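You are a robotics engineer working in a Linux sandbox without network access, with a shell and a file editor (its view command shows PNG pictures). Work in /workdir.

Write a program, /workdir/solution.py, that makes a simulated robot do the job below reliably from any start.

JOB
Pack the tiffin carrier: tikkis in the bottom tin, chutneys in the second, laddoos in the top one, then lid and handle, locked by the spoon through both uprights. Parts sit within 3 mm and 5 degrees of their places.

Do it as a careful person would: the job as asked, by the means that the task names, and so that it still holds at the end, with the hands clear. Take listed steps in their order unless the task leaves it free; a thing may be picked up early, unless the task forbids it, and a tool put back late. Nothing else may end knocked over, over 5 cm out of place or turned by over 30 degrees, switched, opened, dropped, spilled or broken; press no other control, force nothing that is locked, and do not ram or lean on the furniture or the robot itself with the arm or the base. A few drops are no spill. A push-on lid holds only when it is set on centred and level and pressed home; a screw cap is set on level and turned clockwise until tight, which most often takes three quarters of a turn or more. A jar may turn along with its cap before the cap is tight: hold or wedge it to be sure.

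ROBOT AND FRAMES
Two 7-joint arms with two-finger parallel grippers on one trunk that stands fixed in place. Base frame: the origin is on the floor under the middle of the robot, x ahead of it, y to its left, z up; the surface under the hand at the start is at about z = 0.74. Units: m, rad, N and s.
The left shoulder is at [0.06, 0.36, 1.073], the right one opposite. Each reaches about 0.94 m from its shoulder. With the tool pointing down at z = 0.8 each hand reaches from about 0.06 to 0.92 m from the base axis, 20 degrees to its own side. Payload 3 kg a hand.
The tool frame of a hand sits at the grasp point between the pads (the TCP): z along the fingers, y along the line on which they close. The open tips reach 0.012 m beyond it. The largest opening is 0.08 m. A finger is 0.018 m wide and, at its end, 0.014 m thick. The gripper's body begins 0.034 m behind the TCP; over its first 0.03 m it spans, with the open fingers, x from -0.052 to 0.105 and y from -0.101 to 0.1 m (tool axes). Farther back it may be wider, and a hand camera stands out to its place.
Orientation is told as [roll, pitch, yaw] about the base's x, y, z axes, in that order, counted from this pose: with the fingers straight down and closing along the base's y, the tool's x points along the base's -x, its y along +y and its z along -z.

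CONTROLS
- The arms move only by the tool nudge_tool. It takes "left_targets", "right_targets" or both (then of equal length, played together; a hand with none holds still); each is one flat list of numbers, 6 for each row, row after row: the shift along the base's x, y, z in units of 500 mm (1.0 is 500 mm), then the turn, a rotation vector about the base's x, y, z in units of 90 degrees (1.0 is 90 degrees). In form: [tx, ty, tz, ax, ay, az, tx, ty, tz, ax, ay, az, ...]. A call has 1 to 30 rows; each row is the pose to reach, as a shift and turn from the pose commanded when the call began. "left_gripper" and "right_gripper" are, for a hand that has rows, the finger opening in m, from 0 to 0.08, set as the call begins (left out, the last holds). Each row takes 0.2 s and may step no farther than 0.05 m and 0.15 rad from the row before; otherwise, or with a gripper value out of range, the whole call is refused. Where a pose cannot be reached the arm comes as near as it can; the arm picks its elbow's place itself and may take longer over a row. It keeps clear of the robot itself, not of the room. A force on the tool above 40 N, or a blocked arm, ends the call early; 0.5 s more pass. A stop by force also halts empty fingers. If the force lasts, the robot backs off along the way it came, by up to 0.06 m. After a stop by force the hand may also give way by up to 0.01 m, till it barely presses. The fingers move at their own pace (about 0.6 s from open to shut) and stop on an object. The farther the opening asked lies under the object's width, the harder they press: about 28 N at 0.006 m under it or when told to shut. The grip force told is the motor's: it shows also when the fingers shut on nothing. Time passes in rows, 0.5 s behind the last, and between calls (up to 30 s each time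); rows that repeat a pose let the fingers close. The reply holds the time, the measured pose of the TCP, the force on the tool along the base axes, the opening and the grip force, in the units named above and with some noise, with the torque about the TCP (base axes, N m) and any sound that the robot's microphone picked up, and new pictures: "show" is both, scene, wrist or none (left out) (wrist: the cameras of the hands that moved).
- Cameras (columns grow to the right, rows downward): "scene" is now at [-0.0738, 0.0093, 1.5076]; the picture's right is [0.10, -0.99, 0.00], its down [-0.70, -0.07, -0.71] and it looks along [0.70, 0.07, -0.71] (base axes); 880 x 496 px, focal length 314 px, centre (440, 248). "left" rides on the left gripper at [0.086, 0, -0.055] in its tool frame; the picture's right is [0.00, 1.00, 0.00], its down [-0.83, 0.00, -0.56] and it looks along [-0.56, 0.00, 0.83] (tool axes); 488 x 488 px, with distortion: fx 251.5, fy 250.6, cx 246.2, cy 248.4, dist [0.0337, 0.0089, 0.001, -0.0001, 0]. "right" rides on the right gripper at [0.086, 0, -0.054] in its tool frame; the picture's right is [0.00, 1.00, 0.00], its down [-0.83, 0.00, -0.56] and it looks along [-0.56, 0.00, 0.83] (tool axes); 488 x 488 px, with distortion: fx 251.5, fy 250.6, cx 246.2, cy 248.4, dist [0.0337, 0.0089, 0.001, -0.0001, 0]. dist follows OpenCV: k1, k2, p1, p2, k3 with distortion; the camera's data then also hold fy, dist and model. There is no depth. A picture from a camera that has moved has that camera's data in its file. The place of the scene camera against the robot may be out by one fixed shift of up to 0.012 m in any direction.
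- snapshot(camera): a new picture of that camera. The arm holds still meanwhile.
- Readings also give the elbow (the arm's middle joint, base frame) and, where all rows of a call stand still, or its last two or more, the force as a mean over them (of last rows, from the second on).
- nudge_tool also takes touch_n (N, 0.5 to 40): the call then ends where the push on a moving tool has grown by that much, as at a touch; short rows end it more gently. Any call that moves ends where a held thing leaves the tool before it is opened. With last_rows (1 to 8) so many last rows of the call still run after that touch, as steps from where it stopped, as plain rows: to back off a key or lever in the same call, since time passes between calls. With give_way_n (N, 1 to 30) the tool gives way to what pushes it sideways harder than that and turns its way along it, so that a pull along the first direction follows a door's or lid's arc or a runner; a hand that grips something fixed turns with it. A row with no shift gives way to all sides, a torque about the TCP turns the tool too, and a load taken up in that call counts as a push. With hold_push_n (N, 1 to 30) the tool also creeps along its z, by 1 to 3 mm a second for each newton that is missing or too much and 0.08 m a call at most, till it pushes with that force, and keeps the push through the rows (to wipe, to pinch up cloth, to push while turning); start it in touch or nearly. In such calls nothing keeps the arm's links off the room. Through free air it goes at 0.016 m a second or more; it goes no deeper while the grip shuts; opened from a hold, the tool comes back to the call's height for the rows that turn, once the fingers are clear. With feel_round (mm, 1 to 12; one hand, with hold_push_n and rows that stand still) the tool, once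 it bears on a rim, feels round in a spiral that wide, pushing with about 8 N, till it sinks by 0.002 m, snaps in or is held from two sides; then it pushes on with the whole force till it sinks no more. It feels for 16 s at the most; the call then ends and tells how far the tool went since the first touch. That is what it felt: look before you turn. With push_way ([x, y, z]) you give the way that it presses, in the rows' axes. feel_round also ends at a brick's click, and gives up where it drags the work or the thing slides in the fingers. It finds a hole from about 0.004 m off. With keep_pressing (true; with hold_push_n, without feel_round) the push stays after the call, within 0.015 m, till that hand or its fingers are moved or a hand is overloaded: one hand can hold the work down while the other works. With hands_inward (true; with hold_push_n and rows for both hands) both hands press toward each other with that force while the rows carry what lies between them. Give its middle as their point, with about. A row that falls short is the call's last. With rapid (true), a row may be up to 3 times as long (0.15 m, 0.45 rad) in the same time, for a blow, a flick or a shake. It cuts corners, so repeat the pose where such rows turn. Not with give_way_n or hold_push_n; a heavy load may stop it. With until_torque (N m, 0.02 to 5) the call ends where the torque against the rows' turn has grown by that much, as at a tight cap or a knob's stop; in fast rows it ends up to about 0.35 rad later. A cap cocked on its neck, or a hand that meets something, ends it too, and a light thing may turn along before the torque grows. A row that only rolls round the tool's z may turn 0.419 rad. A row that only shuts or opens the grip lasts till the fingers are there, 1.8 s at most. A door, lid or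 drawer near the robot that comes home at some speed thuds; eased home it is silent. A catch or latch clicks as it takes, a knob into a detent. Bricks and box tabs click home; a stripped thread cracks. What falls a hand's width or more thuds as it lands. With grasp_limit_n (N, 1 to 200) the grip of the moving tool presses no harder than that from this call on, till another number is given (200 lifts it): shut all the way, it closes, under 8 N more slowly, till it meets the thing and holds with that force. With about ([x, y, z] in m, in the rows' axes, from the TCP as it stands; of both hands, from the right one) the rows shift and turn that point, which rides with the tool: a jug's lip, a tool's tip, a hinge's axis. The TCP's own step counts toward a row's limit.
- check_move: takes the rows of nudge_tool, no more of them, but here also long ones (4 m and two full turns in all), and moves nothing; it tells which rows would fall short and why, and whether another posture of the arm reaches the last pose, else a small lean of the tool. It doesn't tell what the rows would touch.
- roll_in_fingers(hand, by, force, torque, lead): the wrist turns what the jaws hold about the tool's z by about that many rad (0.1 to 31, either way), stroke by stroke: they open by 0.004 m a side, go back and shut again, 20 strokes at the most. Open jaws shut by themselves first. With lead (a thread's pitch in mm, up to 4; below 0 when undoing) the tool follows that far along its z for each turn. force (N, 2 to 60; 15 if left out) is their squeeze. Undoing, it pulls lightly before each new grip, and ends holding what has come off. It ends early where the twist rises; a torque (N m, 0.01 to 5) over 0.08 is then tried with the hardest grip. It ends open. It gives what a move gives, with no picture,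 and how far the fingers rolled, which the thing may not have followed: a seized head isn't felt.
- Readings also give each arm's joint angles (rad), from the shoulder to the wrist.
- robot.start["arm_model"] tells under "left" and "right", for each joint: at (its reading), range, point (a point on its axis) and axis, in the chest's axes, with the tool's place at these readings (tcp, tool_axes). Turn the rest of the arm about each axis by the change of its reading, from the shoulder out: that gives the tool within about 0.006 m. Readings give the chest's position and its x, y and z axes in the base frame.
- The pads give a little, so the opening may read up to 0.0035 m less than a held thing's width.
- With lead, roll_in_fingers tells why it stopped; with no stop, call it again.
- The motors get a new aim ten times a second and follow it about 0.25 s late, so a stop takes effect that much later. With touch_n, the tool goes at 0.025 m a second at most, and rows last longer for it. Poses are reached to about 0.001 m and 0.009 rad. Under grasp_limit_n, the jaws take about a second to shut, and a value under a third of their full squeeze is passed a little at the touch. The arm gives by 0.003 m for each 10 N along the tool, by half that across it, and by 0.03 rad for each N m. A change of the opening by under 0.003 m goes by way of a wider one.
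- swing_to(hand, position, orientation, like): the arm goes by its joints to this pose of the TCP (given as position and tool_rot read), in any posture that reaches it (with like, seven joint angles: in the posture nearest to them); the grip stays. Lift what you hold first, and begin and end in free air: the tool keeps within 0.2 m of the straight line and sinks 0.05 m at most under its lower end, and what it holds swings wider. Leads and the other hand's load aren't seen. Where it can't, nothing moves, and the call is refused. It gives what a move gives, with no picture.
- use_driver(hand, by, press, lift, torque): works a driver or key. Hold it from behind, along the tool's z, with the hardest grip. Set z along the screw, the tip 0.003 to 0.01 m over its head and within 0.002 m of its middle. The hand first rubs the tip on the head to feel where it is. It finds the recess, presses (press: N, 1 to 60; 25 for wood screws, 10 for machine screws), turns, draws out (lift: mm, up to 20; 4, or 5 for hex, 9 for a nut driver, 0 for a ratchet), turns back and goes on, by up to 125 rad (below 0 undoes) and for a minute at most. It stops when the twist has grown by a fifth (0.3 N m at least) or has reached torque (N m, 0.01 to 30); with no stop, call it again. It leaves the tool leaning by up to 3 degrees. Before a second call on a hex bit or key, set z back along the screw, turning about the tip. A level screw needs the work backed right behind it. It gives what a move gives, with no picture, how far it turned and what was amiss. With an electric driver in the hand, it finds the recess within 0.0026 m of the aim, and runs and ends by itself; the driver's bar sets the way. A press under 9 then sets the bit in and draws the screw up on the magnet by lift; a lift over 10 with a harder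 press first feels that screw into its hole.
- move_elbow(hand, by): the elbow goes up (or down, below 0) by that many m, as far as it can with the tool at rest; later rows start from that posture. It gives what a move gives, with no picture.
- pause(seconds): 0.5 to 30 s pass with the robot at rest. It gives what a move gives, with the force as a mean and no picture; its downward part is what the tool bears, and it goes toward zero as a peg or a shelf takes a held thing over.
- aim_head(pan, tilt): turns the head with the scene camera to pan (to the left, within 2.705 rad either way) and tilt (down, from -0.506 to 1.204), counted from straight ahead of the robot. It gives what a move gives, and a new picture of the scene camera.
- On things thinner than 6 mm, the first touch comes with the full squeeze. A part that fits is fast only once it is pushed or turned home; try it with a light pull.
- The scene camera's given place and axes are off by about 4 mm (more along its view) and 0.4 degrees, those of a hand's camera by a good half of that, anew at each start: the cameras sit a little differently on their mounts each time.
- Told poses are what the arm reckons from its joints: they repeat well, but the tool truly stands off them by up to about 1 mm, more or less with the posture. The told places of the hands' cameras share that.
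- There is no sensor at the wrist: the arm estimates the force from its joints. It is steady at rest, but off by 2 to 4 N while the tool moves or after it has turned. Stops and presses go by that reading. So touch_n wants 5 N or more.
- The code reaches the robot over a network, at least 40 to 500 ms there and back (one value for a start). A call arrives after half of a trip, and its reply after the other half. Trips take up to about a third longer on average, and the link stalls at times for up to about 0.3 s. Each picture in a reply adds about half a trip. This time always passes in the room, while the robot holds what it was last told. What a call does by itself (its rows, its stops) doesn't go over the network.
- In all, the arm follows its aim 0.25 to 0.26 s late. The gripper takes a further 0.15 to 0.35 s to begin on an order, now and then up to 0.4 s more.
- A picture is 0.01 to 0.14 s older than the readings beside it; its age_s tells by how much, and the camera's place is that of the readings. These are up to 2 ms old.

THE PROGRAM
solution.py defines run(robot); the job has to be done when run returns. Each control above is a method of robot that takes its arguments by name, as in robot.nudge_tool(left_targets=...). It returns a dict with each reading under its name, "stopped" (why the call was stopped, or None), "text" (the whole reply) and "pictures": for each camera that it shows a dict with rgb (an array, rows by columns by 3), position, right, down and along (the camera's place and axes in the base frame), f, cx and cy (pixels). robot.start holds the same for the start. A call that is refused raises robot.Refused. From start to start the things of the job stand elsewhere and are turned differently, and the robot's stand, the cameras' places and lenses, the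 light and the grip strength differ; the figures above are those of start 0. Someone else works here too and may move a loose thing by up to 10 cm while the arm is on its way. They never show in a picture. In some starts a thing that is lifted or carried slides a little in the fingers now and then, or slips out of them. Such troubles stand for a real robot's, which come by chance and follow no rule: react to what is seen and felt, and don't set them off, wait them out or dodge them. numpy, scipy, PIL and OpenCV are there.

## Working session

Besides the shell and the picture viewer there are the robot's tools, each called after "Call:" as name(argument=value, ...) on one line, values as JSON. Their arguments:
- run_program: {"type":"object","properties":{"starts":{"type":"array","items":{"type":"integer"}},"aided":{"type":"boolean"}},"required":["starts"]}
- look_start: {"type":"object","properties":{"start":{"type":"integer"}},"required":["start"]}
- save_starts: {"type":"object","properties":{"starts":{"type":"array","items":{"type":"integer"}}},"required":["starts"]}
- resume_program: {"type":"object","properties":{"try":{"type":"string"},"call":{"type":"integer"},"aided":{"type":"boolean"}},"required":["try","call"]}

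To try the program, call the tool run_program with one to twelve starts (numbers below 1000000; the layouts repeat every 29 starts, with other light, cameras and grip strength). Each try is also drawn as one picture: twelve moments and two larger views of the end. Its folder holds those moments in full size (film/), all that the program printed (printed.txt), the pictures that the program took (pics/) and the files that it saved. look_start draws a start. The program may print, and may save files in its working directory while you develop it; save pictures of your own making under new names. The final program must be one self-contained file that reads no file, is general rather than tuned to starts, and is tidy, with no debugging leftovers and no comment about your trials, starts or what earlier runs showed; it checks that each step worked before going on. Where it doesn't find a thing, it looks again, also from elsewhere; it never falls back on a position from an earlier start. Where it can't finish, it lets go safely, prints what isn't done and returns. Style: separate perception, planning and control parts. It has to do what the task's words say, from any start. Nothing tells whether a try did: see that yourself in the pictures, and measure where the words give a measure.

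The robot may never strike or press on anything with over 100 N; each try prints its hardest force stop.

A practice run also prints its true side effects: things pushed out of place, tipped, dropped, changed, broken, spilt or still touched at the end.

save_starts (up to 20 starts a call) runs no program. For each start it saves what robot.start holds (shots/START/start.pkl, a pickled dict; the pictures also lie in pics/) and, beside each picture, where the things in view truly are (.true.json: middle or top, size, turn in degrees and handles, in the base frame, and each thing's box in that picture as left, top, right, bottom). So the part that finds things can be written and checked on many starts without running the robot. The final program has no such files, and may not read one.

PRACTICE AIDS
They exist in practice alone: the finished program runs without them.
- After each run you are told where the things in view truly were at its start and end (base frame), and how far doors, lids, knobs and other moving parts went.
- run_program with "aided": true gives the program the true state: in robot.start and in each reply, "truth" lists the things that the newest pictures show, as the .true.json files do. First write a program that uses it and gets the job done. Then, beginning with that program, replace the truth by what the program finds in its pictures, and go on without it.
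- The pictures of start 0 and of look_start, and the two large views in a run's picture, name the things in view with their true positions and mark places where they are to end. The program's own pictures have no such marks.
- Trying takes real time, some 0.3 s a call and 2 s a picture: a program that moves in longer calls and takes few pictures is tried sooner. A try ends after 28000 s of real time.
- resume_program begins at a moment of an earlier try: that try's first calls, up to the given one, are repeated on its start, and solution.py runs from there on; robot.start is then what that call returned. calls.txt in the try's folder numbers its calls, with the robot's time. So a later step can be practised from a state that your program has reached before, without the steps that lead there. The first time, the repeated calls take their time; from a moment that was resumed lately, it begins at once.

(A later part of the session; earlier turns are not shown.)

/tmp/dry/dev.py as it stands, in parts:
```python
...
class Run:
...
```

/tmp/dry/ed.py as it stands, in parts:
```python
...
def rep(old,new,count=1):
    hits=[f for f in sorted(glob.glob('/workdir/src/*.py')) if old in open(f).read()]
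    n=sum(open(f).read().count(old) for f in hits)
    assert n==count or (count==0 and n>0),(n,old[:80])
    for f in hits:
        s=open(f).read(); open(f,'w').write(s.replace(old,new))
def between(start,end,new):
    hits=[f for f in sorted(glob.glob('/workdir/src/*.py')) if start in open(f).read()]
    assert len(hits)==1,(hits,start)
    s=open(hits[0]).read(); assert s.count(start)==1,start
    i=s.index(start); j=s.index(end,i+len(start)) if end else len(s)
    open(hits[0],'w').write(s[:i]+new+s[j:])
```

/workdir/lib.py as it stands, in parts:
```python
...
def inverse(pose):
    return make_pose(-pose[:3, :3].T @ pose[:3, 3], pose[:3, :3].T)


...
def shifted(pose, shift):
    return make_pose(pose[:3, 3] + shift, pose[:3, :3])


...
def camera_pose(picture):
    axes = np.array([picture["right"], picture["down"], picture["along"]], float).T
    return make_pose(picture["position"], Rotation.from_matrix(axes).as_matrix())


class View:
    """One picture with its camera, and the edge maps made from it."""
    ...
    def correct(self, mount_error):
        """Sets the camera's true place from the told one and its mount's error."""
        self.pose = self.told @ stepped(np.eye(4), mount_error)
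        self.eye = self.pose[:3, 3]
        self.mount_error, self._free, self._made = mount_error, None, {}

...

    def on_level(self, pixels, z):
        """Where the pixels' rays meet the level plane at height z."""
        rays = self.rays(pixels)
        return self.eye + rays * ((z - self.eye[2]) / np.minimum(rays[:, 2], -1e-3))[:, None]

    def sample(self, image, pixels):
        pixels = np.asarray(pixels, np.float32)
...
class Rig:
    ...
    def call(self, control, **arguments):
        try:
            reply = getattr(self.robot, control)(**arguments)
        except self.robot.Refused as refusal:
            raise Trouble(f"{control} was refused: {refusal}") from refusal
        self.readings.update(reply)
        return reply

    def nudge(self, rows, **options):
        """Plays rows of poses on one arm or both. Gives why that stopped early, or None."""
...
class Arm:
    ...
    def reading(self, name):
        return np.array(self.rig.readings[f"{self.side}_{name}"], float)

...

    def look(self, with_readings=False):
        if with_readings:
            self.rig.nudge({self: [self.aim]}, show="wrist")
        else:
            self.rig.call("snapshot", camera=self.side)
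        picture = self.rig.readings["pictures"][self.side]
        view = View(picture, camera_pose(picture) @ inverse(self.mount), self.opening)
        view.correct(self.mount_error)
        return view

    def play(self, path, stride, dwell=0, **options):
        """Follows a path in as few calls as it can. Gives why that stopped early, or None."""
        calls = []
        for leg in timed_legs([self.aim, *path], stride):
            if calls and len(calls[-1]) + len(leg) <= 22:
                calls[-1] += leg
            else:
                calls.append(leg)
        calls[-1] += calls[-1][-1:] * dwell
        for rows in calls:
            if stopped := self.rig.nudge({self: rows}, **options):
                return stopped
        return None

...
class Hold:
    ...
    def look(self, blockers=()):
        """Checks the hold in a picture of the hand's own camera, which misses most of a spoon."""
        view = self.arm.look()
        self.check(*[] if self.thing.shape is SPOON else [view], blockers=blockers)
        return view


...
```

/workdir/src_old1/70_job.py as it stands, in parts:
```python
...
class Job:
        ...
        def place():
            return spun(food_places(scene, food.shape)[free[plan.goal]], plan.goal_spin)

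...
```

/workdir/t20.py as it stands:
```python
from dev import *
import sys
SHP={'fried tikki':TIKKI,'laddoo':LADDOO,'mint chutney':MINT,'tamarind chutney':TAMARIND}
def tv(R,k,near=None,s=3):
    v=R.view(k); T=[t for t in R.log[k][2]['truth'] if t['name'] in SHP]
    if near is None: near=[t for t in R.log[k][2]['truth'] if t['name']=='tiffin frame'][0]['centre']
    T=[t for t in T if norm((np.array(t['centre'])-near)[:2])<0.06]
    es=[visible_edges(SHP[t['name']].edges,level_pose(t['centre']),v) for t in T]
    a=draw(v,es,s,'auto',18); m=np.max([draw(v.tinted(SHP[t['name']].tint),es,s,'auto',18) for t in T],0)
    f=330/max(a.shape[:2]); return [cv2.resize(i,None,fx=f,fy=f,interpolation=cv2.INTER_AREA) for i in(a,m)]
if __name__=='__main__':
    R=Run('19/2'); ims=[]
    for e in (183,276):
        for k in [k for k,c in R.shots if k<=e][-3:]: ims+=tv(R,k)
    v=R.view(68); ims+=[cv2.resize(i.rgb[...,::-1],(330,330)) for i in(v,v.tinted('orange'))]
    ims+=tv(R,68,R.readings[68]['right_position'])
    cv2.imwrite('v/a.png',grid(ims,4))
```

```bash
cd /workdir && sed -n 1,300p src/70_job.py
```

```text
# ============================================================================
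# Control: looking, taking and putting down
# ============================================================================

# Per stop: x, the left hand's y, the right hand's y, z, and how many degrees the hands turn in.
SURVEY = [(0.56, 0.17, -0.32, 1.10, 0), (0.56, 0.40, -0.10, 1.10, 0), (0.56, 0.60, 0.12, 1.10, 0),
          (0.68, 0.50, 0.0, 1.02, 0), (0.68, 0.25, -0.22, 1.02, 0)]
SIDE_SURVEY = [(0.77, 0.28, -0.13, 1.02, 70), (0.77, 0.55, -0.34, 1.02, 70),
               (0.57, 0.55, -0.36, 1.00, 40), (0.55, 0.30, -0.12, 1.00, 40)]
WIDE_OPEN = 0.08


class Hold:
    """A thing in a hand."""

    def __init__(self, arm, thing, plan):
        self.arm, self.thing, self.plan = arm, thing, plan
        self.origin, self.in_hand = thing.pose, inverse(arm.aim) @ thing.pose
        self.way_back = []  # tool poses to pass before the thing is free to be lifted

    def points(self):
        return np.vstack([hand_points(self.plan.grip.width),
                          apply(self.in_hand, self.thing.shape.skin[::7])])

    def tool_for(self, pose, above=0.0):
        return shifted(pose @ inverse(self.in_hand), above * Z)

    def is_firm(self):
        width = self.plan.grip.width
        return 0.7 * width - 0.0008 < self.arm.opening < width + 0.006

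    def check(self, *views, blockers=()):
        """Makes sure that the thing is still held, and measures how it lies in the fingers."""
        shape = self.thing.shape
        require(self.is_firm(), f"the {shape.name} is not in the fingers")
        if views:
            tool = self.arm.pose if shape is SPOON else views[0].tool
            in_hand = fit_in_hand(shape, self.in_hand, tool, views, blockers)
            require(in_hand is not None, f"the {shape.name} lies amiss in the fingers")
            self.in_hand, self.thing.pose = in_hand, tool @ in_hand

    def look(self, blockers=()):
        """Checks the hold in a picture of the hand's own camera, which misses most of a spoon."""
        view = self.arm.look()
        self.check(*[] if self.thing.shape is SPOON else [view], blockers=blockers)
        return view


class Worker:
    """The robot at the table: what it knows of the scene, and its basic skills."""

    def __init__(self, robot):
        self.rig, self.scene, self.hold = Rig(robot), Scene(), None
        self.shunned = []  # tool poses at which something went wrong

    def relief(self, *left_out):
        return Relief(self.scene.besides(*left_out), self.shunned)

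    def survey(self, stops):
        """Looks over the whole table with both hands' cameras and finds everything anew."""
        views = {arm: [] for arm in self.rig.arms.values()}
        for x, left_y, right_y, z, inward in stops:
            self.rig.go_both({arm: make_pose((x, y, z), turn(yaw * DEG * Z) @ TOOL_DOWN)
                              for arm, y, yaw in zip(views, (left_y, right_y), (-inward, inward))})
            for arm in views:
                views[arm].append(arm.look())
        for arm in views:
            if not arm.mount_error.any():
                arm.mount_error = calibrate_mount(views[arm])
        __import__("pickle").dump({a.side: a.mount_error for a in views}, open("mount.pkl", "wb"))  # DBG
        require(self.scene.find_all(sum(views.values(), [])), "the frame is not to be seen")
        print("scene", [(t.shape.name, t.position.round(3).tolist(), round(tilt_of(t.pose) / DEG)) for t in self.scene.things])  # DBG

    def refind(self, thing, views, spread):
        held = [self.hold.thing] if self.hold else []
        require(follow(thing, views, self.scene.blockers(thing) + held, spread),
                f"the {thing.shape.name} is not where it was")

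    def look_at(self, arm, target, distance, depression, **choices):
        tool = viewpoint(self.relief(), arm.side, target, distance, depression * DEG, **choices)
        require(tool is not None, f"the {arm.side} hand finds no place to look from")
        self.travel(arm, tool, WIDE_OPEN)
        return arm.look(with_readings=bool(self.hold))

    def travel(self, arm, goal, opening=None, stay_above=False):
        """Brings a hand, with what it holds, over everything to a pose or to above it."""
        hold = self.hold if self.hold and self.hold.arm is arm else None
        points = hold.points() if hold else hand_points(max(arm.opening, opening or 0))
        path = self.relief(hold and hold.thing).route(arm.side, arm.aim, goal, points)
        arm.go(*path[:-1] if stay_above else path, opening=opening)

    def retire(self, arm):
        """Brings an arm to its side of the table, and its elbow up."""
        rest = rest_poses(self.scene.furnishings)[arm.side]
        if arm.miss(rest) > 0.02:
            self.travel(arm, rest, WIDE_OPEN)
        if abs(arm.swivel - REST_SWIVEL) > 0.2:
            arm.straighten()

    def call_on(self, side):
        """Gives one arm the table, in a good posture; the other goes to its side."""
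        for arm in sorted(self.rig.arms.values(), key=lambda arm: arm.side == side):
            if arm.side != side or abs(arm.swivel) > 0.55:
                self.retire(arm)
        return self.rig.arms[side]

    def grip(self, thing, plan):
        """Shuts the fingers on a thing, after a last look at it."""
        name = thing.shape.name
        require(plan, f"no hand can bring the {name} to its place")
        arm, grip = self.call_on(plan.side), plan.grip
        print("take", thing.shape.name, plan.side, "cost", round(plan.cost, 1), "lean", round(tilt_of(grip.tool @ make_pose((0, 0, 0), TOOL_DOWN)) / DEG), "raised", round(plan.raised * 1e3, 1), "drop", round(plan.drop * 1e3, 1))  # DBG
        thing.pose = spun(thing.pose, plan.spin)
        self.travel(arm, shifted(thing.pose @ grip.tool, 0.075 * Z), max(0.05, grip.opening))
        self.refind(thing, [arm.look()], LYING if thing.shape.tint else STANDING)
        tool = shifted(thing.pose @ grip.tool, plan.raised * Z)
        arm.go(shifted(tool, 0.04 * Z), opening=grip.opening)
        require(arm.feel(tool) < 0.003, f"the fingers met something on their way to the {name}")
        self.hold = Hold(arm, thing, plan)
        arm.fingers(0, grip.force)
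        print("width", arm.opening, arm.reading("finger_force"))  # DBG
        self.hold.check()
        return self.hold

    def take(self, thing, plan):
        """Grips a thing and lifts it a little."""
        hold = self.grip(thing, plan)
        hold.arm.go(shifted(hold.arm.aim, 0.03 * Z), stride=0.02)
        hold.look()
        return hold

    def let_go(self, *way_out):
        """Opens the fingers just enough and draws the hand back, straight up if no way is given."""
        hold, arm = self.hold, self.hold.arm
        if hold.is_firm():
            hold.thing.pose = arm.pose @ hold.in_hand
        self.hold = None
        arm.fingers(min(max(hold.plan.grip.release, arm.opening + 0.004, 0.011), WIDE_OPEN))
        arm.go(*way_out or [shifted(arm.aim, 0.075 * Z)], stride=0.025)

    def move(self, thing, goals, **choices):
        """Carries a thing to one of some poses in the open. Gives the arm, or None if none can."""
        plan = plan_transfer(self.relief(thing), thing, goals, **choices)
        if not plan:
            return None
        hold = self.take(thing, plan)
        goal = shifted(spun(goals[plan.goal], plan.goal_spin), plan.drop * Z)
        self.travel(hold.arm, hold.tool_for(goal, 0.04))
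        hold.look()
        require(hold.arm.feel(hold.tool_for(goal, 0.02), hold.tool_for(goal, -0.0005)) < 0.007,
                f"something lies where the {thing.shape.name} was to go")
        self.let_go()
        return hold.arm

    def slide(self, thing, goal):
        """Draws a thing a few mm along what it stands on. Tells whether a hand could get at it."""
        plan = plan_transfer(self.relief(thing), thing, [thing.pose])
        if plan:
            hold = self.grip(thing, plan)
            print("slide", thing.shape.name, ((goal[:3, 3] - thing.position) * 1e3).round(1))  # DBG
            hold.arm.feel(shifted(hold.arm.aim, (goal[:3, 3] - thing.position) * (1, 1, 0)))
            self.let_go()
        return bool(plan)

    def put_back(self):
        """Returns what is held to where it was taken from, and lets go of it in any case."""
        if hold := self.hold:
            try:
                self.rig.call("pause", seconds=1.0)
                if hold.is_firm() and hold.way_back:
                    require(hold.arm.feel(*hold.way_back) < 0.005, "the way back is blocked")
                if hold.is_firm() and hold.arm.miss(hold.tool_for(hold.origin)) > 0.006:
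                    self.travel(hold.arm, hold.tool_for(hold.origin, 0.03))
                    hold.arm.feel(hold.tool_for(hold.origin))
            finally:
                self.let_go()

    def make_safe(self):
        """Empties the hands and brings them to their sides, as far as that can be done."""
        arms = sorted(self.rig.arms.values(), key=lambda arm: -arm.aim[2, 3])
        for step in [self.put_back] + [partial(self.retire, arm) for arm in 2 * arms]:
            try:
                step()
            except Trouble as trouble:
                print(f"Trouble while making safe: {trouble}")


# ============================================================================
# The job
# ============================================================================

MOST_SETBACKS = 7  # in a row, without any progress between them
MOST_CORRECTIONS = 5  # of the food's places, per tin


class Job(Worker):
    """Packs the carrier step by step, and goes on from whatever state a setback has left."""

    def __init__(self, robot):
        super().__init__(robot)
        self.filled, self.corrections = 0, 0

    def loose(self, shape):
        things = self.scene.loose_ones(shape)
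        require(things, f"a {shape.name} is not to be seen")
        return things

    # ---- checking the carrier

    def inspect(self):
        """Measures the frame, its topmost part and the food in that, from three sides."""
        scene, frame = self.scene, Thing(FRAME, self.scene.frame.pose)
        nearer = min(self.rig.arms.values(), key=lambda arm: flat_distance(arm.aim, frame.pose))
        arm, target = self.call_on(nearer.side), seat(frame, max(1, len(scene.stack)))[:3, 3]
        sides = np.arange(25, 56, 10) * DEG * (1 if arm.pose[1, 0] < 0 else -1)
        middle = frame.position + 0.1 * Z
        views = [self.look_at(arm, target, 0.22, 80),
                 self.look_at(arm, middle, 0.26, 48, azimuths=sides),
                 self.look_at(arm, middle, 0.26, 48, azimuths=-sides)]
        require(follow(frame, views, scene.blockers(scene.frame), STANDING_FLAT),
                "the frame is not where it was")
        scene.move_carrier(levelled(frame.pose, TABLE_Z))
        part = scene.arrived()
        if part and part.shape is SPOON:
            found = find_on_stack(scene, views)
            require(found, "the spoon is not in the uprights")
            part.pose = found[0].pose
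        elif part or scene.stack:
            self.refind(part or scene.stack[-1], views, spread_of())
        if not part and self.filled < len(scene.stack) <= len(MENU):
            scene.count_packed(Overlay(views))

    def refind_carrier(self, view):
        """Measures the carrier's top again in one view; the rest of it goes along."""
        scene = self.scene
        top = [scene.frame, *scene.stack][-1]
        before = top.pose
        self.refind(top, [view], STANDING_FLAT)
        shift, top.pose = top.position - before[:3, 3], before
        require(norm(shift) < 0.006, "the carrier has moved")
        scene.move_carrier(shifted(scene.frame.pose, shift * (1, 1, 0)))

    # ---- the frame, the tins and the lid

    def stand_frame(self):
        """Moves the empty frame to where both arms reach it, with its uprights left and right."""
        scene = self.scene
        stand = Thing(FRAME, frame_stand(scene))
        self.make_room(stand)
        if stand.pose is not scene.frame.pose:
            require(self.move(scene.frame, [stand.pose]), "no hand can move the frame")
            scene.frame.pose = stand.pose
            self.make_room(stand)
        self.inspect()

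    def make_room(self, stand):
        """Moves aside the food that would be under the carrier, or out of reach behind it."""
        for food in self.scene.loose:
            if food.shape.tint and is_hemmed_in(food, stand, self.scene.furnishings):
                self.park(food, stand)

    def stack_vessel(self, shape):
        """Lowers a tin, or the lid, between the uprights onto the stack."""
        scene, level = self.scene, len(self.scene.stack)
        plans = {thing: plan_transfer(self.relief(thing), thing, [seat(scene.frame, level)],
                                      sides=("left", "right")) for thing in self.loose(shape)}
        vessel = scene.arrived() or min(plans, key=lambda thing: (
            plans[thing].cost - 1000 * max(0, thing.position[2] - MAT_Z - 0.003)
            if plans[thing] else np.inf))
        hold = self.take(vessel, plans[vessel])
        arm = hold.arm

        def over_seat(height, toward_middle=0.001):
            goal = spun(seat(scene.frame, level), hold.plan.goal_spin)
            off = [scene.frame, *scene.stack][-1].position[:2] - goal[:2, 3]
            goal[:2, 3] += unit(off) * max(0, norm(off) - toward_middle)
            return hold.tool_for(goal, height)

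        clear = UPRIGHT_TOP - level * TIN_PITCH + 0.015
        self.travel(arm, over_seat(clear) @ make_pose(hold.in_hand[:3, 3] * (0, 1.7, 0)))
        self.refind_carrier(hold.look())
        arm.go(over_seat(clear))
        require(arm.feel(over_seat(0.011)) < 0.002, f"the {shape.name} caught on its way down")
        for toward_middle in (0.001, 0.0):
            hold.look()
            arm.go(over_seat(0.009, toward_middle))
            if arm.feel(over_seat(-0.001, toward_middle)) < 0.0035:
                self.let_go(shifted(arm.aim, 0.10 * Z))
                return vessel
            arm.go(over_seat(0.011))
        raise Trouble(f"the {shape.name} does not go home")

    def centre_vessel(self):
        """Draws the top tin, or the lid, to the frame's middle if it sits off it."""
        scene = self.scene
        for _ in range(2):
            if (flat_distance(scene.stack[-1].pose, scene.frame.pose) > 0.002
                    and self.slide(scene.stack[-1], scene.frame.pose)):
                self.inspect()
```

```bash
cd /workdir && sed -n 300,570p src/70_job.py; cat rec.py res.py build.sh ed.py
```

```text
                self.inspect()

    # ---- the food

    def park(self, food, *keep_free):
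        """Stands a piece of food upright in a free place, if a hand can."""
        arm = self.move(food, parking_places(self.scene, food, keep_free), most_drop=0.004)
        if not arm:
            return
        self.scene.lay_flat(food)
        views = [arm.look(), self.look_at(arm, food.position, 0.2, 45)]
        found = find_food(Overlay(views), {food.shape: 1}, MAT_Z, self.scene.blockers(food),
                          ~away_from([food], 0.02))
        require(found, f"the {food.shape.name} is not where it was put")
        food.pose = found[0].pose
        self.scene.rest(food)

    def plan_packing(self, food):
        """The free places for a piece of food, in the top tin's own axes, and a way there."""
        places = food_places(self.scene, food)
        goals = [self.scene.tin_floor() @ place for place in places]
        return places, plan_transfer(self.relief(food), food, goals, most_drop=0.02)

    def pack(self, food):
        """Puts a piece of food in a free one of its places in the top tin."""
        scene = self.scene
        places, plan = self.plan_packing(food)
        require(places, f"there is no room for the {food.shape.name} in the tin")
        if not plan or plan.cost > 12:
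            self.park(food)
            places, plan = self.plan_packing(food)
        hold = self.take(food, plan)
        arm, place = hold.arm, spun(places[plan.goal], plan.goal_spin)

        def way_in():
            goal = scene.tin_floor() @ place
            tool = hold.tool_for(goal)
            tool[2, 3] = max(tool[2, 3], (goal @ plan.grip.tool)[2, 3] + plan.raised + plan.drop)
            gate = self.relief(food).gate(arm.side, tool, hand_points(plan.grip.release))
            return gate, shifted(tool, 0.03 * Z), shifted(tool, 0.0005 * Z)

        self.travel(arm, shifted(way_in()[0], 0.04 * Z), stay_above=True)
        above = arm.pose
        self.refind_carrier(hold.look())
        gate, over, tool = way_in()
        arm.go(gate, stride=0.025)
        require(arm.feel(over, tool) < 0.008, f"the {food.shape.name} met something in the tin")
        self.let_go(over, gate, make_pose((*gate[:2, 3], above[2, 3]), gate[:3, :3]))
        food.pose = scene.tin_floor() @ place
        if food in scene.loose:
            scene.loose.remove(food)
            scene.packed.append(food)
        view = arm.look()
        self.refind_carrier(view)
        self.refind(food, [view], LYING)

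    def correct_food(self, tolerance):
        """Moves one piece that lies off its place in the tin. Tells whether it did."""
        for food in self.scene.packed * (self.corrections < MOST_CORRECTIONS):
            floor = self.scene.tin_floor()
            goal = min((floor @ place for place in food_places(self.scene, food)),
                       key=partial(flat_distance, food.pose), default=food.pose)
            off, leaning = flat_distance(goal, food.pose), tilt_of(food.pose) > DEG
            if off > tolerance or leaning:
                self.corrections += 1
                if off < 0.008 and not leaning and self.slide(food, goal):
                    return True
                if self.plan_packing(food)[1]:
                    self.pack(food)
                    return True
        return False

    def fill_tin(self):
        """Packs the top tin until a close look finds all its food in place."""
        scene = self.scene
        while True:
            if self.correct_food(0.0027):
                self.inspect()
            elif not scene.lacking():
                break
            else:
                while scene.lacking() and not self.correct_food(0.005):
                    self.pack(min(self.loose(scene.lacking()[0]), key=packing_order))
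                self.inspect()
        self.filled, self.corrections = self.filled + 1, 0

    # ---- the handle and the spoon

    def fit_handle(self, shape):
        """Lowers the handle's slots over the tips of the uprights."""
        scene, handle = self.scene, self.loose(shape)[0]
        goal = seat(scene.frame, len(scene.stack))
        hold = self.take(handle, plan_transfer(self.relief(handle), handle, [goal]))
        arm, tips = hold.arm, Thing(FRAME_TOP, scene.frame.pose)

        def over_tips(along, across, height):
            pose = tips.pose @ make_pose((along, across, UPRIGHT_TOP + height))
            return hold.tool_for(spun(pose, hold.plan.goal_spin))

        self.travel(arm, over_tips(0, 0.032, 0.012))
        views = []
        for across in (0.032, -0.032):
            arm.go(over_tips(0, across, 0.012), stride=0.02)
            views.append(hold.look())
            views[-1].blockers = [Thing(HANDLE, handle.pose)]
        require(follow(tips, views, scene.stack, spread_of(0.01, 0.001, 1e-4, 1e-4)),
                "the uprights are not where they were")
        home = SEAT_HEIGHTS[len(scene.stack)] - UPRIGHT_TOP
        for along in (0, 0.0013, -0.0013):
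            arm.go(over_tips(along, 0, 0.006), stride=0.02)
            if arm.feel(over_tips(along, 0, home), touch=7, stride=0.0025) < 0.004:
                self.let_go()
                return handle
            arm.go(over_tips(along, 0, 0.006), stride=0.02)
            hold.look()
        raise Trouble("the handle does not go over the uprights")

    def take_spoon(self, spoon):
        """Grips the spoon next to its bowl, after laying it on the rests if that is needed."""
        scene = self.scene
        nearly_home = seat(scene.frame, len(scene.stack)) @ make_pose(-0.03 * X)

        def plan():
            return plan_transfer(self.relief(spoon), spoon, [nearly_home], sides=("right",))

        if scene.arrived():
            return self.grip(spoon, plan())
        if not plan() and self.move(spoon, [spoon_place(scene)], grips=SPOON_MIDDLE_GRIPS):
            views = [self.look_at(self.call_on("right"), spoon.position, 0.2, angle, azimuths=AHEAD)
                     for angle in (70, 40)]
            self.refind(spoon, views, [0.006, 0.006, 0.003, 0.002, 0.05, 0.05])
        return self.take(spoon, plan())

    def thread_spoon(self, shape):
        """Threads the spoon through both uprights while the left hand's camera watches."""
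        scene, spoon = self.scene, self.loose(shape)[0]
        tips, begun = Thing(FRAME_TOP, scene.frame.pose), bool(scene.arrived())
        hold = self.take_spoon(spoon)
        arm, left = hold.arm, self.rig.left

        def tip_at(along):
            return hold.tool_for(tips.pose @ make_pose((along - STEM_HALF) * X),
                                 HOLE_Z - STEM_HEIGHT / 2)

        def measure(*views):
            """Measures the spoon against the holes. Gives how far the uprights have moved."""
            before = apply(tips.pose, HOLE_Z * Z)
            across, yaw = (0.01, 0.02) if len(views) > 1 else (2e-5, 1e-4)
            require(follow(tips, views, scene.stack, [0.01, across, 0.003, 1e-4, 1e-3, yaw]),
                    "the uprights are not where they were")
            hold.check(*views, blockers=[tips, *scene.stack])
            print("tip", (apply(inverse(tips.pose) @ spoon.pose, (STEM_HALF, 0, 0.0015 - HOLE_Z)) * 1e3).round(1), arm.reading("force"))  # DBG
            return norm(apply(tips.pose, HOLE_Z * Z) - before)

        def watch(distance, depression, aside, last):
            """A view from the left hand, clear of the right one on its way to a last pose."""
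            way = [apply(blend(arm.aim, last, share), HAND_BODY) for share in np.linspace(0, 1, 5)]
            return self.look_at(left, apply(tips.pose, (-0.035, 0, HOLE_Z)), distance, depression,
                                azimuths=bearing(-tips.pose[:3, 1]) - np.array(aside) * DEG,
                                keep_from=np.vstack(way))

        if begun:
            hold.way_back = [arm.aim]
            arm.feel(tip_at(min(scene.tip_of(spoon), UPRIGHT_X - 0.012)))
        else:
            self.travel(arm, tip_at(-UPRIGHT_X - 0.025))
            hold.way_back = [arm.aim]
        spoon.pose = arm.aim @ hold.in_hand
        measure(watch(0.24, 50, (25, 35, 45), arm.aim),
                watch(0.21, 17, (10, 20, 30), tip_at(UPRIGHT_X + 0.006)))
        for upright in (-UPRIGHT_X, UPRIGHT_X)[begun:]:
            for _ in range(4):
                arm.feel(tip_at(upright - 0.012), tip_at(upright - 0.006))
                measure(left.look(with_readings=True))
                arm.go(tip_at(upright - 0.005))
                short = arm.feel(tip_at(upright + 0.003))
                if measure(left.look(with_readings=True)) < 0.0015 and short < 0.0015:
                    break
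            else:
                raise Trouble("the spoon does not go into the hole")
        arm.feel(tip_at(UPRIGHT_X + 0.006))
        self.let_go(shifted(arm.aim, 0.03 * Z))
        self.retire(left)
        return spoon

    def centre_spoon(self, spoon):
        """Pushes on an end of the spoon until its stem is centred in the frame."""
        scene, beyond = self.scene, {"right": 0.0, "left": 0.0}
        for pushes in range(5):
            lacking = STEM_HALF - scene.tip_of(spoon)
            if abs(lacking) < (0.0012 if pushes < 3 else 0.002):
                return
            side, yaw, bowl = ("right", 0, BOWL_LENGTH) if lacking > 0 else ("left", np.pi, 0)
            beyond[side] += min(abs(lacking), 0.002) * (pushes > 0)
            along = beyond[side] - STEM_HALF - bowl - FINGER_WIDTH / 2
            end = spun(seat(scene.frame, 5), yaw) @ make_pose((along, 0, 0.006), TOOL_DOWN)
            start = end @ make_pose((abs(lacking) + beyond[side] + 0.008) * X)
            arm = self.call_on(side)
            self.travel(arm, start, 0.0)
            arm.feel(end)
            arm.go(start)
            self.inspect()
        raise Trouble("the spoon does not come to its place")

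    # ---- the whole

    def add_part(self):
        """Brings the next part to the carrier, unless it is there already, and checks its seat."""
        scene = self.scene
        shape, part = STACK[len(scene.stack)], scene.arrived()
        if not (part and scene.is_seated(part)):
            if not part and scene.stack and scene.stack[-1].shape in (TIN, LID):
                self.centre_vessel()
            steps = {HANDLE: self.fit_handle, SPOON: self.thread_spoon}
            part = steps.get(shape, self.stack_vessel)(shape)
            self.inspect()
            require(scene.is_seated(part), f"the {shape.name} is not seated")
        if shape is SPOON:
            self.centre_spoon(part)
        scene.loose.remove(part)
        scene.stack.append(part)
        scene.packed = []

    def carry_on(self, thorough):
        """Looks over the table and does what is left to do."""
        scene = self.scene
        self.survey(SURVEY + SIDE_SURVEY * thorough)
        if scene.stack or scene.arrived():
            self.inspect()
        else:
            self.stand_frame()
        while len(scene.stack) < len(STACK):
            if self.filled < len(scene.stack) <= len(MENU):
                self.fill_tin()
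            self.add_part()

    def not_done(self):
        """The names of the things that are not yet in their places."""
        food = [shape for menu in MENU[self.filled:] for shape in menu for _ in menu[shape]]
        if self.filled < len(self.scene.stack) <= len(MENU):
            for piece in self.scene.packed:
                food.remove(piece.shape)
        return [shape.name for shape in food + STACK[len(self.scene.stack):]]

    def work(self):
        """Carries on after each setback for as long as that brings the job forward."""
        setbacks, least_left = 0, len(self.not_done())
        while self.not_done() and setbacks < MOST_SETBACKS:
            try:
                self.carry_on(thorough=setbacks > 1)
            except (Trouble, ArithmeticError, LookupError, ValueError) as trouble:
                if not isinstance(trouble, Trouble): raise  # DBG
                print(f"Trouble: {trouble}")
                self.shunned += [arm.pose for arm in self.rig.arms.values()]
                if self.hold:
                    self.shunned.append(self.hold.tool_for(self.hold.origin))
                setbacks = 1 if len(self.not_done()) < least_left else setbacks + 1
                least_left = min(least_left, len(self.not_done()))
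            finally:
                self.make_safe()


def run(robot):
    np.set_printoptions(suppress=True, linewidth=200)  # DBG
    job = Job(robot)
    globals().get("_prepare", id)(job)  # DBG
    job.work()
    left = job.not_done()
    print(f"Not done; not in place: {', '.join(left)}" if left else "The carrier is packed and locked.")


# ---- development recorder
import pickle as _pickle
_run = run
class _Rec:
    def __init__(s, robot):
        s._r = robot; s.Refused = robot.Refused; s.start = robot.start
        if len(s.start.get("pictures") or {}) < 3:
            s.start = robot.nudge_tool(left_targets=[0] * 6, right_targets=[0] * 6, show="wrist")
        s.log = [("start", {}, s._strip(s.start))]
    def _strip(s, rep):
        rep = dict(rep)
        rep["pictures"] = {c: {k: v for k, v in p.items() if k != "rgb"} for c, p in (rep.get("pictures") or {}).items()}
        return rep
    def __getattr__(s, name):
        f = getattr(s._r, name)
        def g(**kw):
            try:
                rep = f(**kw)
            except s._r.Refused as e:
                s.log.append((name, kw, {"refused": str(e)})); raise
            s.log.append((name, kw, s._strip(rep))); return rep
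        return g
def run(robot):
    import builtins
    r = _Rec(robot)
    globals()["print"] = lambda *a, **k: builtins.print(f"[{len(r.log)-1}]", *a, **k)
    try:
        _run(r)
    except Exception:
        builtins.print(__import__("traceback").format_exc())
    finally:
        _pickle.dump(r.log, open("log.pkl", "wb"))
        builtins.print(" " * 2200)
def _prepare(job):
    """dev: when resuming, set the stack from the truth"""
    r = job.rig.robot
    if r.start["clock"] < 1: return
    import os, json
    level, filled = RESUME
    job.scene.frame = Thing(FRAME, level_pose((0.6, 0.1, TABLE_Z), 90 * DEG))
    job.scene.stack = [Thing(STACK[k], seat(job.scene.frame, k)) for k in range(level)]
    job.filled = filled
    for arm in job.rig.arms.values():
        if arm.opening < 0.01: arm.fingers(0.012)
        if arm.aim[2, 3] < 0.96: arm.go(shifted(arm.aim, (0.96 - arm.aim[2, 3]) * Z))
    for arm in job.rig.arms.values():
        arm.go(rest_poses([])[arm.side], opening=0.08); arm.straighten()
RESUME = (4, 3)
#!/bin/sh
cd /workdir; cat src/*.py > lib.py; python3 -c "import lib" && if [ -n "$1" ]; then cat lib.py "$@" > solution.py; fi
import glob
def rep(old,new,count=1):
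    hits=[f for f in sorted(glob.glob('/workdir/src/*.py')) if old in open(f).read()]
    n=sum(open(f).read().count(old) for f in hits)
    assert n==count or (count==0 and n>0),(n,old[:80])
    for f in hits:
        s=open(f).read(); open(f,'w').write(s.replace(old,new))
def between(start,end,new):
    hits=[f for f in sorted(glob.glob('/workdir/src/*.py')) if start in open(f).read()]
    assert len(hits)==1,(hits,start)
    s=open(hits[0]).read(); assert s.count(start)==1,start
    i=s.index(start); j=s.index(end,i+len(start)) if end else len(s)
    open(hits[0],'w').write(s[:i]+new+s[j:])
```

```bash
cd /workdir && cat t23.py t21.py dev.py fd.py
```

```text
from dev import *
import sys
def rview(R,k,c):
    f,p,tool,w=R.shots[k,c]; sh=R.readings[k][c+'_position']-tool[:3,3]
    v=View({**p,'position':p['position']+sh,'rgb':cv2.imread(f)[...,::-1]},shifted(tool,sh),w); v.correct(R.err[c]); return v
if __name__=='__main__':
 for r in sys.argv[1:]:
    R=Run(r)
    for side in('left','right'):
        e2=calibrate_mount([rview(R,k,c) for k,c in R.shots if c==side and 0<k<=15])
        rows=[];ys=[]; keys={}
        for k,c in R.shots:
            if c!=side or k<16 or k>400: continue
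            T=R.log[k][2]['truth']; f=[t for t in T if t['name']=='tiffin frame']
            if not f: continue
            tins=[t for t in T if t['name']=='tiffin tin' and norm(np.subtract(t['centre'],f[0]['centre'])[:2])<0.004 and min(abs(t['centre'][2]-z) for z in(.767,.809,.851))<0.0006]
            tool=R.shots[k,c][2]
            if not tins or R.readings[k][c+'_width']<0.02 or any('lid' in t['name'] and t['centre'][2]>0.8 for t in T): continue
            t=max(tins,key=lambda t:t['centre'][2])
            if norm(tool[:3,3]-t['centre'])>0.2: continue
            v=rview(R,k,c); P=level_pose(t['centre']-0.024*Z)
            fit=fit_edges(TIN.edges,P,[v],spread_of(tilt=1e-4),blockers=[Thing(FRAME,level_pose((*f[0]['centre'][:2],.74),f[0]['yaw']*DEG))])
            if fit.support<0.55 or fit.count<200: continue
            rows.append((keys.setdefault(tuple(t['centre'][:2]),len(keys)),tool[:3,:3])); ys.append(fit.pose[:3,3]-P[:3,3])
        if len(rows)<4: continue
        A=np.vstack([np.c_[Rm,np.eye(3),np.kron(np.eye(len(keys))[i],np.eye(3)[:,:2])] for i,Rm in rows]); y=np.concatenate(ys)*1e3
        H=A.T@A+np.diag([.01]*3+[.05,.05,3]+[1]*(2*len(keys))); x=np.linalg.solve(H,A.T@y)
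        print(r,side,len(rows),'C',x[:3].round(1),'B',x[3:6].round(1),'sd',(0.3*np.sqrt(np.diag(np.linalg.inv(H)))[:1]).round(2),'rms',(y-A@x).std().round(2),'dcal',((e2-R.err[side])*1e3).round(1),flush=True)
from t20 import *
lib.print=lambda *a:0
import re
def inspections(r):
    R=Run(r)
    for k in re.findall(r'\[(\d+)\] packed \[\(',open(R.dir+'/printed.txt').read()):
        k=int(k); V=[R.view(*s) for s in [s for s in R.shots if s[0]<=k][-3:]]; T=R.log[V[0].k][2]['truth']
        f=[t for t in T if t['name']=='tiffin frame'][0]; S=Scene(); S.frame=Thing(FRAME,level_pose((*f['centre'][:2],.74),f['yaw']*DEG))
        near=[t for t in T if norm(np.subtract(t['centre'],f['centre'])[:2])<0.06]
        S.stack=sorted([Thing(TIN,level_pose(t['centre']-0.024*Z)) for t in near if t['name']=='tiffin tin'],key=lambda t:t.position[2])
        yield k,V,S,[t for t in near if SHP.get(t['name']) in S.menu()]
if __name__=='__main__':
  for r in sys.argv[1:]:
    seen=set()
    for k,V,S,T in inspections(r):
        if (len(S.stack),len(T)) in seen: continue
        seen.add((len(S.stack),len(T))); out=[]
        for t in T:
            sh=SHP[t['name']]; tv=[v.tinted(sh.tint) for v in V]; o=[]
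            for model,vs in [(sh.edges,tv),(sh.far_edges,tv),(sh.far_edges,tv[:1])]:
                fit=fit_edges(model,level_pose(np.array(t['centre'])+(0.002,0.002,0)),vs,FLAT,blockers=[S.frame,S.stack[-1]])
                e=(fit.pose[:2,3]-t['centre'][:2])*1e3; o.append(f"{e[0]:.1f},{e[1]:.1f} {fit.support:.2f}".replace(' 0.',' .'))
            out.append(' / '.join(o))
        print(r,k,sh.name[:3],' | '.join(out))
from lib import *
import lib, json, glob, pickle, os, time
from vw import grid
np.set_printoptions(precision=4,suppress=True,linewidth=160)
def pic(path):
    j=json.load(open(path[:-4]+'.json')); j['rgb']=cv2.imread(path)[...,::-1]; return j
def startd(s): return pickle.load(open(f'shots/{s}/start.pkl','rb'))
def tool_of(d,c): return make_pose(d[c+'_position'],Rotation.from_euler('xyz',d[c+'_tool_rot']).as_matrix()@TOOL_DOWN)
def oldview(name,opening=0.0799,cal=True):
    if not name.endswith('.png'):
        r,n=name.split('/'); name=glob.glob(f'runs/{r}_*/pics/{n}*.png')[0]
    side=name[:-4].split('_')[-1]; d=startd(1)
    mount=inverse(tool_of(d,side))@View(d['pictures'][side]).told
    v=View(pic(name),None,opening); v.tool=v.told@inverse(mount); v.side=side
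    if cal: v.correct(pickle.load(open('delta1.pkl','rb'))[side])
    return v
def draw(v,edges_list,s=2,box=None,pad=15):
    im=cv2.resize(v.rgb[...,::-1],None,fx=s,fy=s,interpolation=cv2.INTER_CUBIC); allp=[]
    for k,e in enumerate(edges_list):
        if len(e)==0: continue
        uv=v.project(e[:,:3]); allp.append(uv)
        for u in uv: cv2.circle(im,tuple(np.round(((u+0.5)*s-0.5)*4).astype(int)),3,[(0,0,255),(0,255,0),(255,0,255),(255,255,0),(0,255,255)][k%5],-1,cv2.LINE_AA,2)
    if box=='auto' and allp:
        p=np.vstack(allp); lo=np.clip(p.min(0)-pad,0,v.size-10); hi=np.clip(p.max(0)+pad,10,v.size); box=[*lo,*hi]
    if box is not None and box!='auto':
        b=(np.array(box)*s).astype(int); im=im[b[1]:b[3],b[0]:b[2]]
    return np.ascontiguousarray(im)

def rundir(r):
    if os.path.isdir(str(r)): return r
    n,s=str(r).split('/') if '/' in str(r) else (str(r),'*')
    return sorted(glob.glob(f'runs/{int(n):03d}_start{s}'))[0]
class Run:
    def __init__(s,r,cal=True,ncal=6):
        s.dir=rundir(r); s.log=pickle.load(open(s.dir+'/log.pkl','rb')); s.shots={}; rd={}
        files={c:sorted(glob.glob(f'{s.dir}/pics/*_{c}.png'),key=lambda p:int(os.path.basename(p).split('_')[0])) for c in('left','right','scene')}
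        s.readings=[]; s.mount={}
        for c in files: files[c]=files[c][max(0,len(files[c])-sum(c in (e[2].get('pictures') or {}) for e in s.log)):]
        for k,(name,kw,rep) in enumerate(s.log):
            rd={**rd,**rep}; s.readings.append(rd)
            for c,p in (rep.get('pictures') or {}).items():
                f=files[c].pop(0) if files[c] else None
                if c!='scene':
                    told=camera_pose(p)
                    if k==0: s.mount[c]=inverse(tool_of(rd,c))@told
                    s.shots[k,c]=(f,p,told@inverse(s.mount[c]),rd[c+'_width'])
        s.err={'left':np.zeros(6),'right':np.zeros(6)}
        if cal:
            f=s.dir+'/mount.pkl'
            if not os.path.exists(f): pickle.dump({c:calibrate_mount([s.view(*k) for k in s.shots if k[1]==c][:ncal]) for c in s.err},open(f,'wb'))
            s.err=pickle.load(open(f,'rb'))
    def view(s,k,c=None):
        c=c or [b for a,b in s.shots if a==k][0]
        f,p,tool,w=s.shots[k,c]; v=View({**p,'rgb':cv2.imread(f)[...,::-1]},tool,w); v.side=c; v.k=k; v.file=f; v.correct(s.err[c]); return v
    def views(s,last=10**9): return [s.view(*k) for k in s.shots if k[0]<=last]
    def truth(s,last=10**9):
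        out=[]
        for name,kw,rep in s.log[:last+1]:
            for t in rep.get('truth') or []:
                if not any(o['name']==t['name'] and norm(np.array(o['centre'])-t['centre'])<0.012 for o in out): out.append(t)
        return out
SURVEYS=[0,2,5,10,11,13,17,18,21,25]
def ortho(v,z,x=(0.45,1.05),y=(-0.55,0.8),res=0.002,img=None):
    gx,gy=np.meshgrid(np.arange(x[1],x[0],-res),np.arange(y[1],y[0],-res),indexing='ij')
    P=np.dstack([gx,gy,np.full(gx.shape,z)]); px=v.project(P)
    return v.sample(v.rgb if img is None else img,px), v.sample(v.free,px)>250
def calls(R,a,b,side=None):
    for k in range(a,min(b+1,len(R.log))):
        n,kw,rep=R.log[k]; rd=R.readings[k]
        s=side or ('left' if 'left_targets' in kw or kw.get('camera')=='left' else 'right')
        print(k,n[:5],s[0],*[f"{a.split('_')[-1 if 'grip' in a or 'targ' in a else 0][:5]}={(round(b,4) if isinstance(b,float) else b) if 'targets' not in a else len(b)//6}" for a,b in kw.items() if a!='camera'],rd[s+'_position'],rd[s+'_tool_rot'],'w',rd[s+'_width'],rd[s+'_finger_force'],'F',rd[s+'_force'],(rep.get('stopped') or rep.get('refused') or '')[:80],rep.get('sound') or '')
"""true places of the food in the carrier, in the frame's axes, whenever they change"""
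import sys
from dev import *
def food(R,final=False):
    fr=None; known=[]; out=[]; tins={}
    for k,(n,kw,rep) in enumerate(R.log):
        T=rep.get('truth') or []
        for t in T:
            if t['name']=='tiffin frame': fr=level_pose((*t['centre'][:2],0.74),t['yaw']*DEG)
        if fr is None: continue
        for t in T:
            p=apply(inverse(fr),t['centre'])*1e3
            if t['name']=='tiffin tin' and norm(p[:2])<6: tins[round((p[2]-27)/42)]=p
        for t in T:
            lv={'fried tikki':(0,8.5),'mint chutney':(1,16),'tamarind chutney':(1,16),'laddoo':(2,16.5)}.get(t['name'])
            if not lv: continue
            p=apply(inverse(fr),t['centre'])*1e3-(0,0,6+42*lv[0]+lv[1]); p[:2]-=tins.get(lv[0],np.zeros(3))[:2]
            if norm(p[:2])>60 or p[2]>3.5: continue
            o=[o for o in known if o[0]==t['name'] and norm(o[1]-p)<15]
            if o and norm(o[0][1]-p)<1.7: continue
            if o: o[0][1]=p; o[0][2].append(f"{k}:{p[0]:.0f},{p[1]:.0f}"+(f" t{t['tilt']}" if t['tilt']>2 else ''))
            else: known.append([t['name'],p,[f"{k}:{p[0]:.0f},{p[1]:.0f}"+(f" t{t['tilt']}" if t['tilt']>2 else '')]])
    return ' | '.join(o[0].split()[-1 if 'tikki' in o[0] else 0][:3]+' '+' > '.join(o[2][-1:] if final else o[2]) for o in known)
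if __name__=='__main__':
    for r in sys.argv[1:]: print(r,food(Run(r,cal=False)))
```

```bash
cd /workdir && ./build.sh && python3 fd.py 19/2 19/11 19/10 19/13; python3 t21.py 19/2 19/10 2>&1 | cut -c1-330; cat pr.sh; grep -h -E "slide|take (tikki|laddoo|mint|tam)|Trouble" runs/019_start2/printed.txt | head -50
```

```text
19/2 tik 112:-28,-20 | tik 126:22,-26 | tik 143:-24,25 | tik 174:27,22 | min 220:30,-0 > 330:28,1 | tam 250:-29,1 | lad 476:-24,-22 > 477:-23,-22
19/11 tik 84:20,-16 | tik 126:-23,-23 | tik 155:-24,23 | tik 185:25,25 | min 230:30,1 | tam 247:-28,-1 | lad 291:-23,-25 > 292:-23,-25 | lad 306:23,23 > 307:23,23 | lad 320:-24,22 | lad 336:23,-23 > 337:23,-23 > 352:25,-27
19/10 tik 104:-22,23 | tik 122:23,-22 > 123:23,-22 | tik 137:24,23 | tik 169:-24,-25 | min 247:-29,0 > 372:-26,-2 | tam 276:29,1 | lad 452:-22,23 > 453:-22,23 | lad 470:23,-22
19/13 tik 71:29,25 | tik 86:-25,-22 | tik 104:-24,25 | tik 120:23,-24 | min 165:-29,-1 | tam 181:29,1 | lad 226:24,-23 | lad 240:-24,-23 > 241:-25,-23 | lad 254:24,25 t3 > 255:25,25 | lad 291:-24,23
19/2 183 tik 0.4,0.2 .47 / 0.5,0.0 .48 / -3.0,0.0 .79 | -0.6,1.8 .39 / 0.7,1.5 .41 / -2.2,0.9 .73 | 0.1,0.4 .42 / 0.8,0.3 .45 / -2.4,0.4 .70 | 0.3,0.9 .39 / -0.4,-0.2 .45 / -2.6,0.6 .72
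19/2 276 tam 1.2,-0.2 .71 / 1.2,-0.2 .88 / 1.1,-0.1 .95 | 1.2,-0.8 .72 / 1.2,-0.8 .93 / 1.2,-0.8 .97
19/10 177 tik 1.0,-0.2 .55 / 1.0,-0.2 .66 / 1.0,-0.1 .69 | 0.9,0.2 .53 / 0.8,0.2 .74 / 0.4,0.1 .72 | 0.6,-0.1 .53 / 0.6,-0.1 .66 / 0.8,0.0 .68 | 2.0,0.8 .47 / 1.2,0.4 .62 / 0.8,-0.0 .63
19/10 284 tam 0.2,0.0 .67 / 0.2,0.0 .88 / 0.2,0.1 .95 | 1.0,0.3 .70 / 1.1,0.3 .91 / 1.1,0.2 .97
#!/bin/sh
# pr.sh run/start [from] [to]
n=$(printf %03d ${1%/*}); s=${1#*/}; [ "$s" = "$1" ] && s='*'
for f in /workdir/runs/${n}_start$s/printed.txt; do echo "== $f"; awk -F'[][]' -v a=${2:-0} -v b=${3:-99999} '$2>=a && $2<=b && $2!="" || $0 ~ /^[^[ ]/ || $0 ~ /^  File/' $f | grep -v '\] scene' | cut -c1-${W:-170}; done
[60] take tikki right cost 8.5 lean 17 raised 1.2 drop 5.5
[68] Trouble: the tikki lies amiss in the fingers
[100] take tikki right cost 7.5 lean 20 raised 0.1 drop 7.3
[114] take tikki right cost 11.2 lean 14 raised 1.7 drop 12.9
[129] take tikki left cost 11.7 lean 11 raised 1.9 drop 17.0
[147] take tikki right cost 3.4 lean 30 raised 0.0 drop 2.1
[162] take tikki right cost 12.2 lean 14 raised 1.7 drop 8.5
[207] take mint chutney left cost 8.5 lean 16 raised 0.0 drop 7.2
[223] take tamarind chutney right cost 4.4 lean 32 raised 0.0 drop 0.0
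[238] take tamarind chutney right cost 8.4 lean 16 raised 0.0 drop 7.2
[252] Trouble: the tamarind chutney is not where it was
[276] take mint chutney left cost 9.8 lean 24 raised 0.0 drop 0.0
[283] Trouble: the mint chutney lies amiss in the fingers
[325] take mint chutney left cost 8.9 lean 8 raised 0.0 drop 0.0
[332] Trouble: the mint chutney lies amiss in the fingers
[374] take mint chutney left cost 10.8 lean 24 raised 1.7 drop 0.0
[381] Trouble: the mint chutney lies amiss in the fingers
[428] slide tin [ -1.   -2.8 -46.1]
[465] take laddoo right cost 4.3 lean 18 raised 0.0 drop 0.0
[479] take laddoo right cost 3.8 lean 18 raised 0.0 drop 0.6
[489] Trouble: the tin is not where it was
[519] Trouble: the frame is not where it was
[556] Trouble: the frame is not where it was
[592] Trouble: the frame is not where it was
[628] Trouble: the frame is not where it was
[664] Trouble: the frame is not where it was
[700] Trouble: the frame is not where it was
```

```bash
cd /workdir && cat > e1.py <<'EOF'
from ed import *
between('    def look(self, with_readings=False):','    def play(self','''    def look(self, with_readings=False):
        """A view from the hand. Once the mount is calibrated, the arm's reading gives its place."""
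        if with_readings:
            self.rig.nudge({self: [self.aim]}, show="wrist")
        else:
            self.rig.call("snapshot", camera=self.side)
        picture = dict(self.rig.readings["pictures"][self.side])
        tool = camera_pose(picture) @ inverse(self.mount)
        if self.mount_error.any():
            picture["position"] = picture["position"] + (self.reading("position") - tool[:3, 3])
            tool[:3, 3] = self.reading("position")
        view = View(picture, tool, self.opening)
        view.correct(self.mount_error)
        return view

''')
rep('''    def on_level(self, pixels, z):
        """Where the pixels' rays meet the level plane at height z."""
        rays = self.rays(pixels)
        return self.eye + rays * ((z - self.eye[2]) / np.minimum(rays[:, 2], -1e-3))[:, None]

''','')
EOF
python3 e1.py && python3 - <<'EOF'
s=open('/workdir/dev.py').read()
s=s.replace("""        f,p,tool,w=s.shots[k,c]; v=View({**p,'rgb':cv2.imread(f)[...,::-1]},tool,w)""","""        f,p,tool,w=s.shots[k,c]; sh=(s.readings[k][c+'_position']-tool[:3,3])*(k>15); v=View({**p,'position':p['position']+sh,'rgb':cv2.imread(f)[...,::-1]},shifted(tool,sh),w)""")
open('/workdir/dev.py','w').write(s)
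EOF
./build.sh; python3 t21.py 19/2 19/10 19/11 19/13 2>&1 | cut -c1-330; python3 - <<'EOF'
import sys; sys.path.insert(0,'/workdir')
from dev import *
R=Run('19/2')
k=[k for k,(n,kw,rep) in enumerate(R.log) if n=='snapshot'][20]
print(R.log[k][2].keys())
for c in ('left','right'):
    d=np.array([R.readings[k][c+'_position']-R.shots[k,c][2][:3,3] for k,cc in R.shots if cc==c])*1e3
    print(c,d.std(0),np.abs(d).max(0))
EOF
```

```text
19/2 183 tik 0.5,-0.4 .55 / 0.5,-0.3 .59 / -1.1,0.2 .77 | 0.4,1.0 .46 / 0.4,0.9 .57 / -0.2,1.2 .71 | 0.2,0.4 .48 / 1.0,0.3 .57 / -0.6,0.5 .67 | 0.4,0.6 .51 / 0.4,0.5 .63 / -0.7,0.8 .70
19/2 276 tam 1.0,-0.5 .69 / 1.0,-0.5 .86 / 0.9,-0.6 .95 | 1.0,-1.2 .67 / 1.0,-1.2 .86 / 0.9,-1.3 .97
19/10 177 tik 1.2,-0.2 .55 / 1.2,-0.2 .65 / 1.1,0.4 .67 | 0.9,0.4 .53 / 0.8,0.4 .74 / 0.5,0.5 .71 | 0.6,0.1 .54 / 0.6,0.2 .67 / 1.0,0.5 .66 | 2.0,1.1 .47 / 1.1,0.5 .64 / 0.9,0.3 .62
19/10 284 tam 0.2,-0.0 .70 / 0.2,-0.0 .90 / 0.1,-0.0 .94 | 1.0,0.3 .71 / 1.0,0.3 .92 / 1.0,0.2 .97
19/11 112 tik 1.7,-0.7 .64 / 1.6,-1.0 .74 / 1.5,-0.9 .74
19/11 193 tik 0.5,-0.1 .51 / 0.9,-0.0 .54 / 0.7,0.1 .53 | 1.0,0.5 .53 / 1.0,0.5 .62 / 0.6,-0.2 .64 | 0.8,-0.3 .50 / 0.9,0.0 .63 / 0.8,0.2 .57 | 0.8,-1.0 .43 / 0.9,-1.0 .52 / 0.6,-1.1 .49
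19/11 255 tam 0.8,0.9 .61 / 0.9,0.8 .71 / 0.7,1.1 .92 | 0.6,0.6 .69 / 0.6,0.6 .84 / 0.5,0.6 .97
19/11 345 lad 0.6,-0.8 .78 / 0.6,-0.8 .81 / 0.3,-1.0 .85 | 0.7,0.2 .65 / 0.7,0.3 .73 / 0.5,-0.0 .77 | 0.3,-0.7 .74 / 0.3,-0.6 .80 / 0.2,-0.6 .87 | 1.0,-0.3 .69 / 1.3,-0.1 .75 / 0.6,-0.3 .78
19/13 128 tik 1.1,0.4 .51 / 1.1,0.4 .59 / -0.2,1.1 .58 | 1.1,0.5 .47 / 1.1,0.3 .64 / 0.8,0.6 .64 | 0.5,-0.3 .50 / 0.8,-0.2 .60 / -0.8,0.3 .62 | 0.2,-0.2 .52 / 0.4,-0.2 .64 / -0.5,-0.3 .61
19/13 189 tam 0.4,0.5 .56 / 0.9,0.2 .69 / -0.1,1.4 .90 | 0.3,0.9 .66 / 0.3,0.9 .77 / 0.1,1.0 .97
19/13 277 lad 0.1,0.7 .62 / -0.1,0.8 .70 / -0.5,0.7 .72 | 0.3,-0.3 .76 / 0.4,-0.3 .80 / 0.1,-0.2 .88 | 0.4,0.6 .68 / 0.3,0.7 .72 / -0.2,0.7 .70
dict_keys(['stopped', 'text', 'taken', 'truth', 'pictures'])
left [0.2583 0.34   0.223 ] [1.1313 0.9236 0.699 ]
right [0.5762 0.4538 0.3015] [2.2896 1.4221 1.2397]
```

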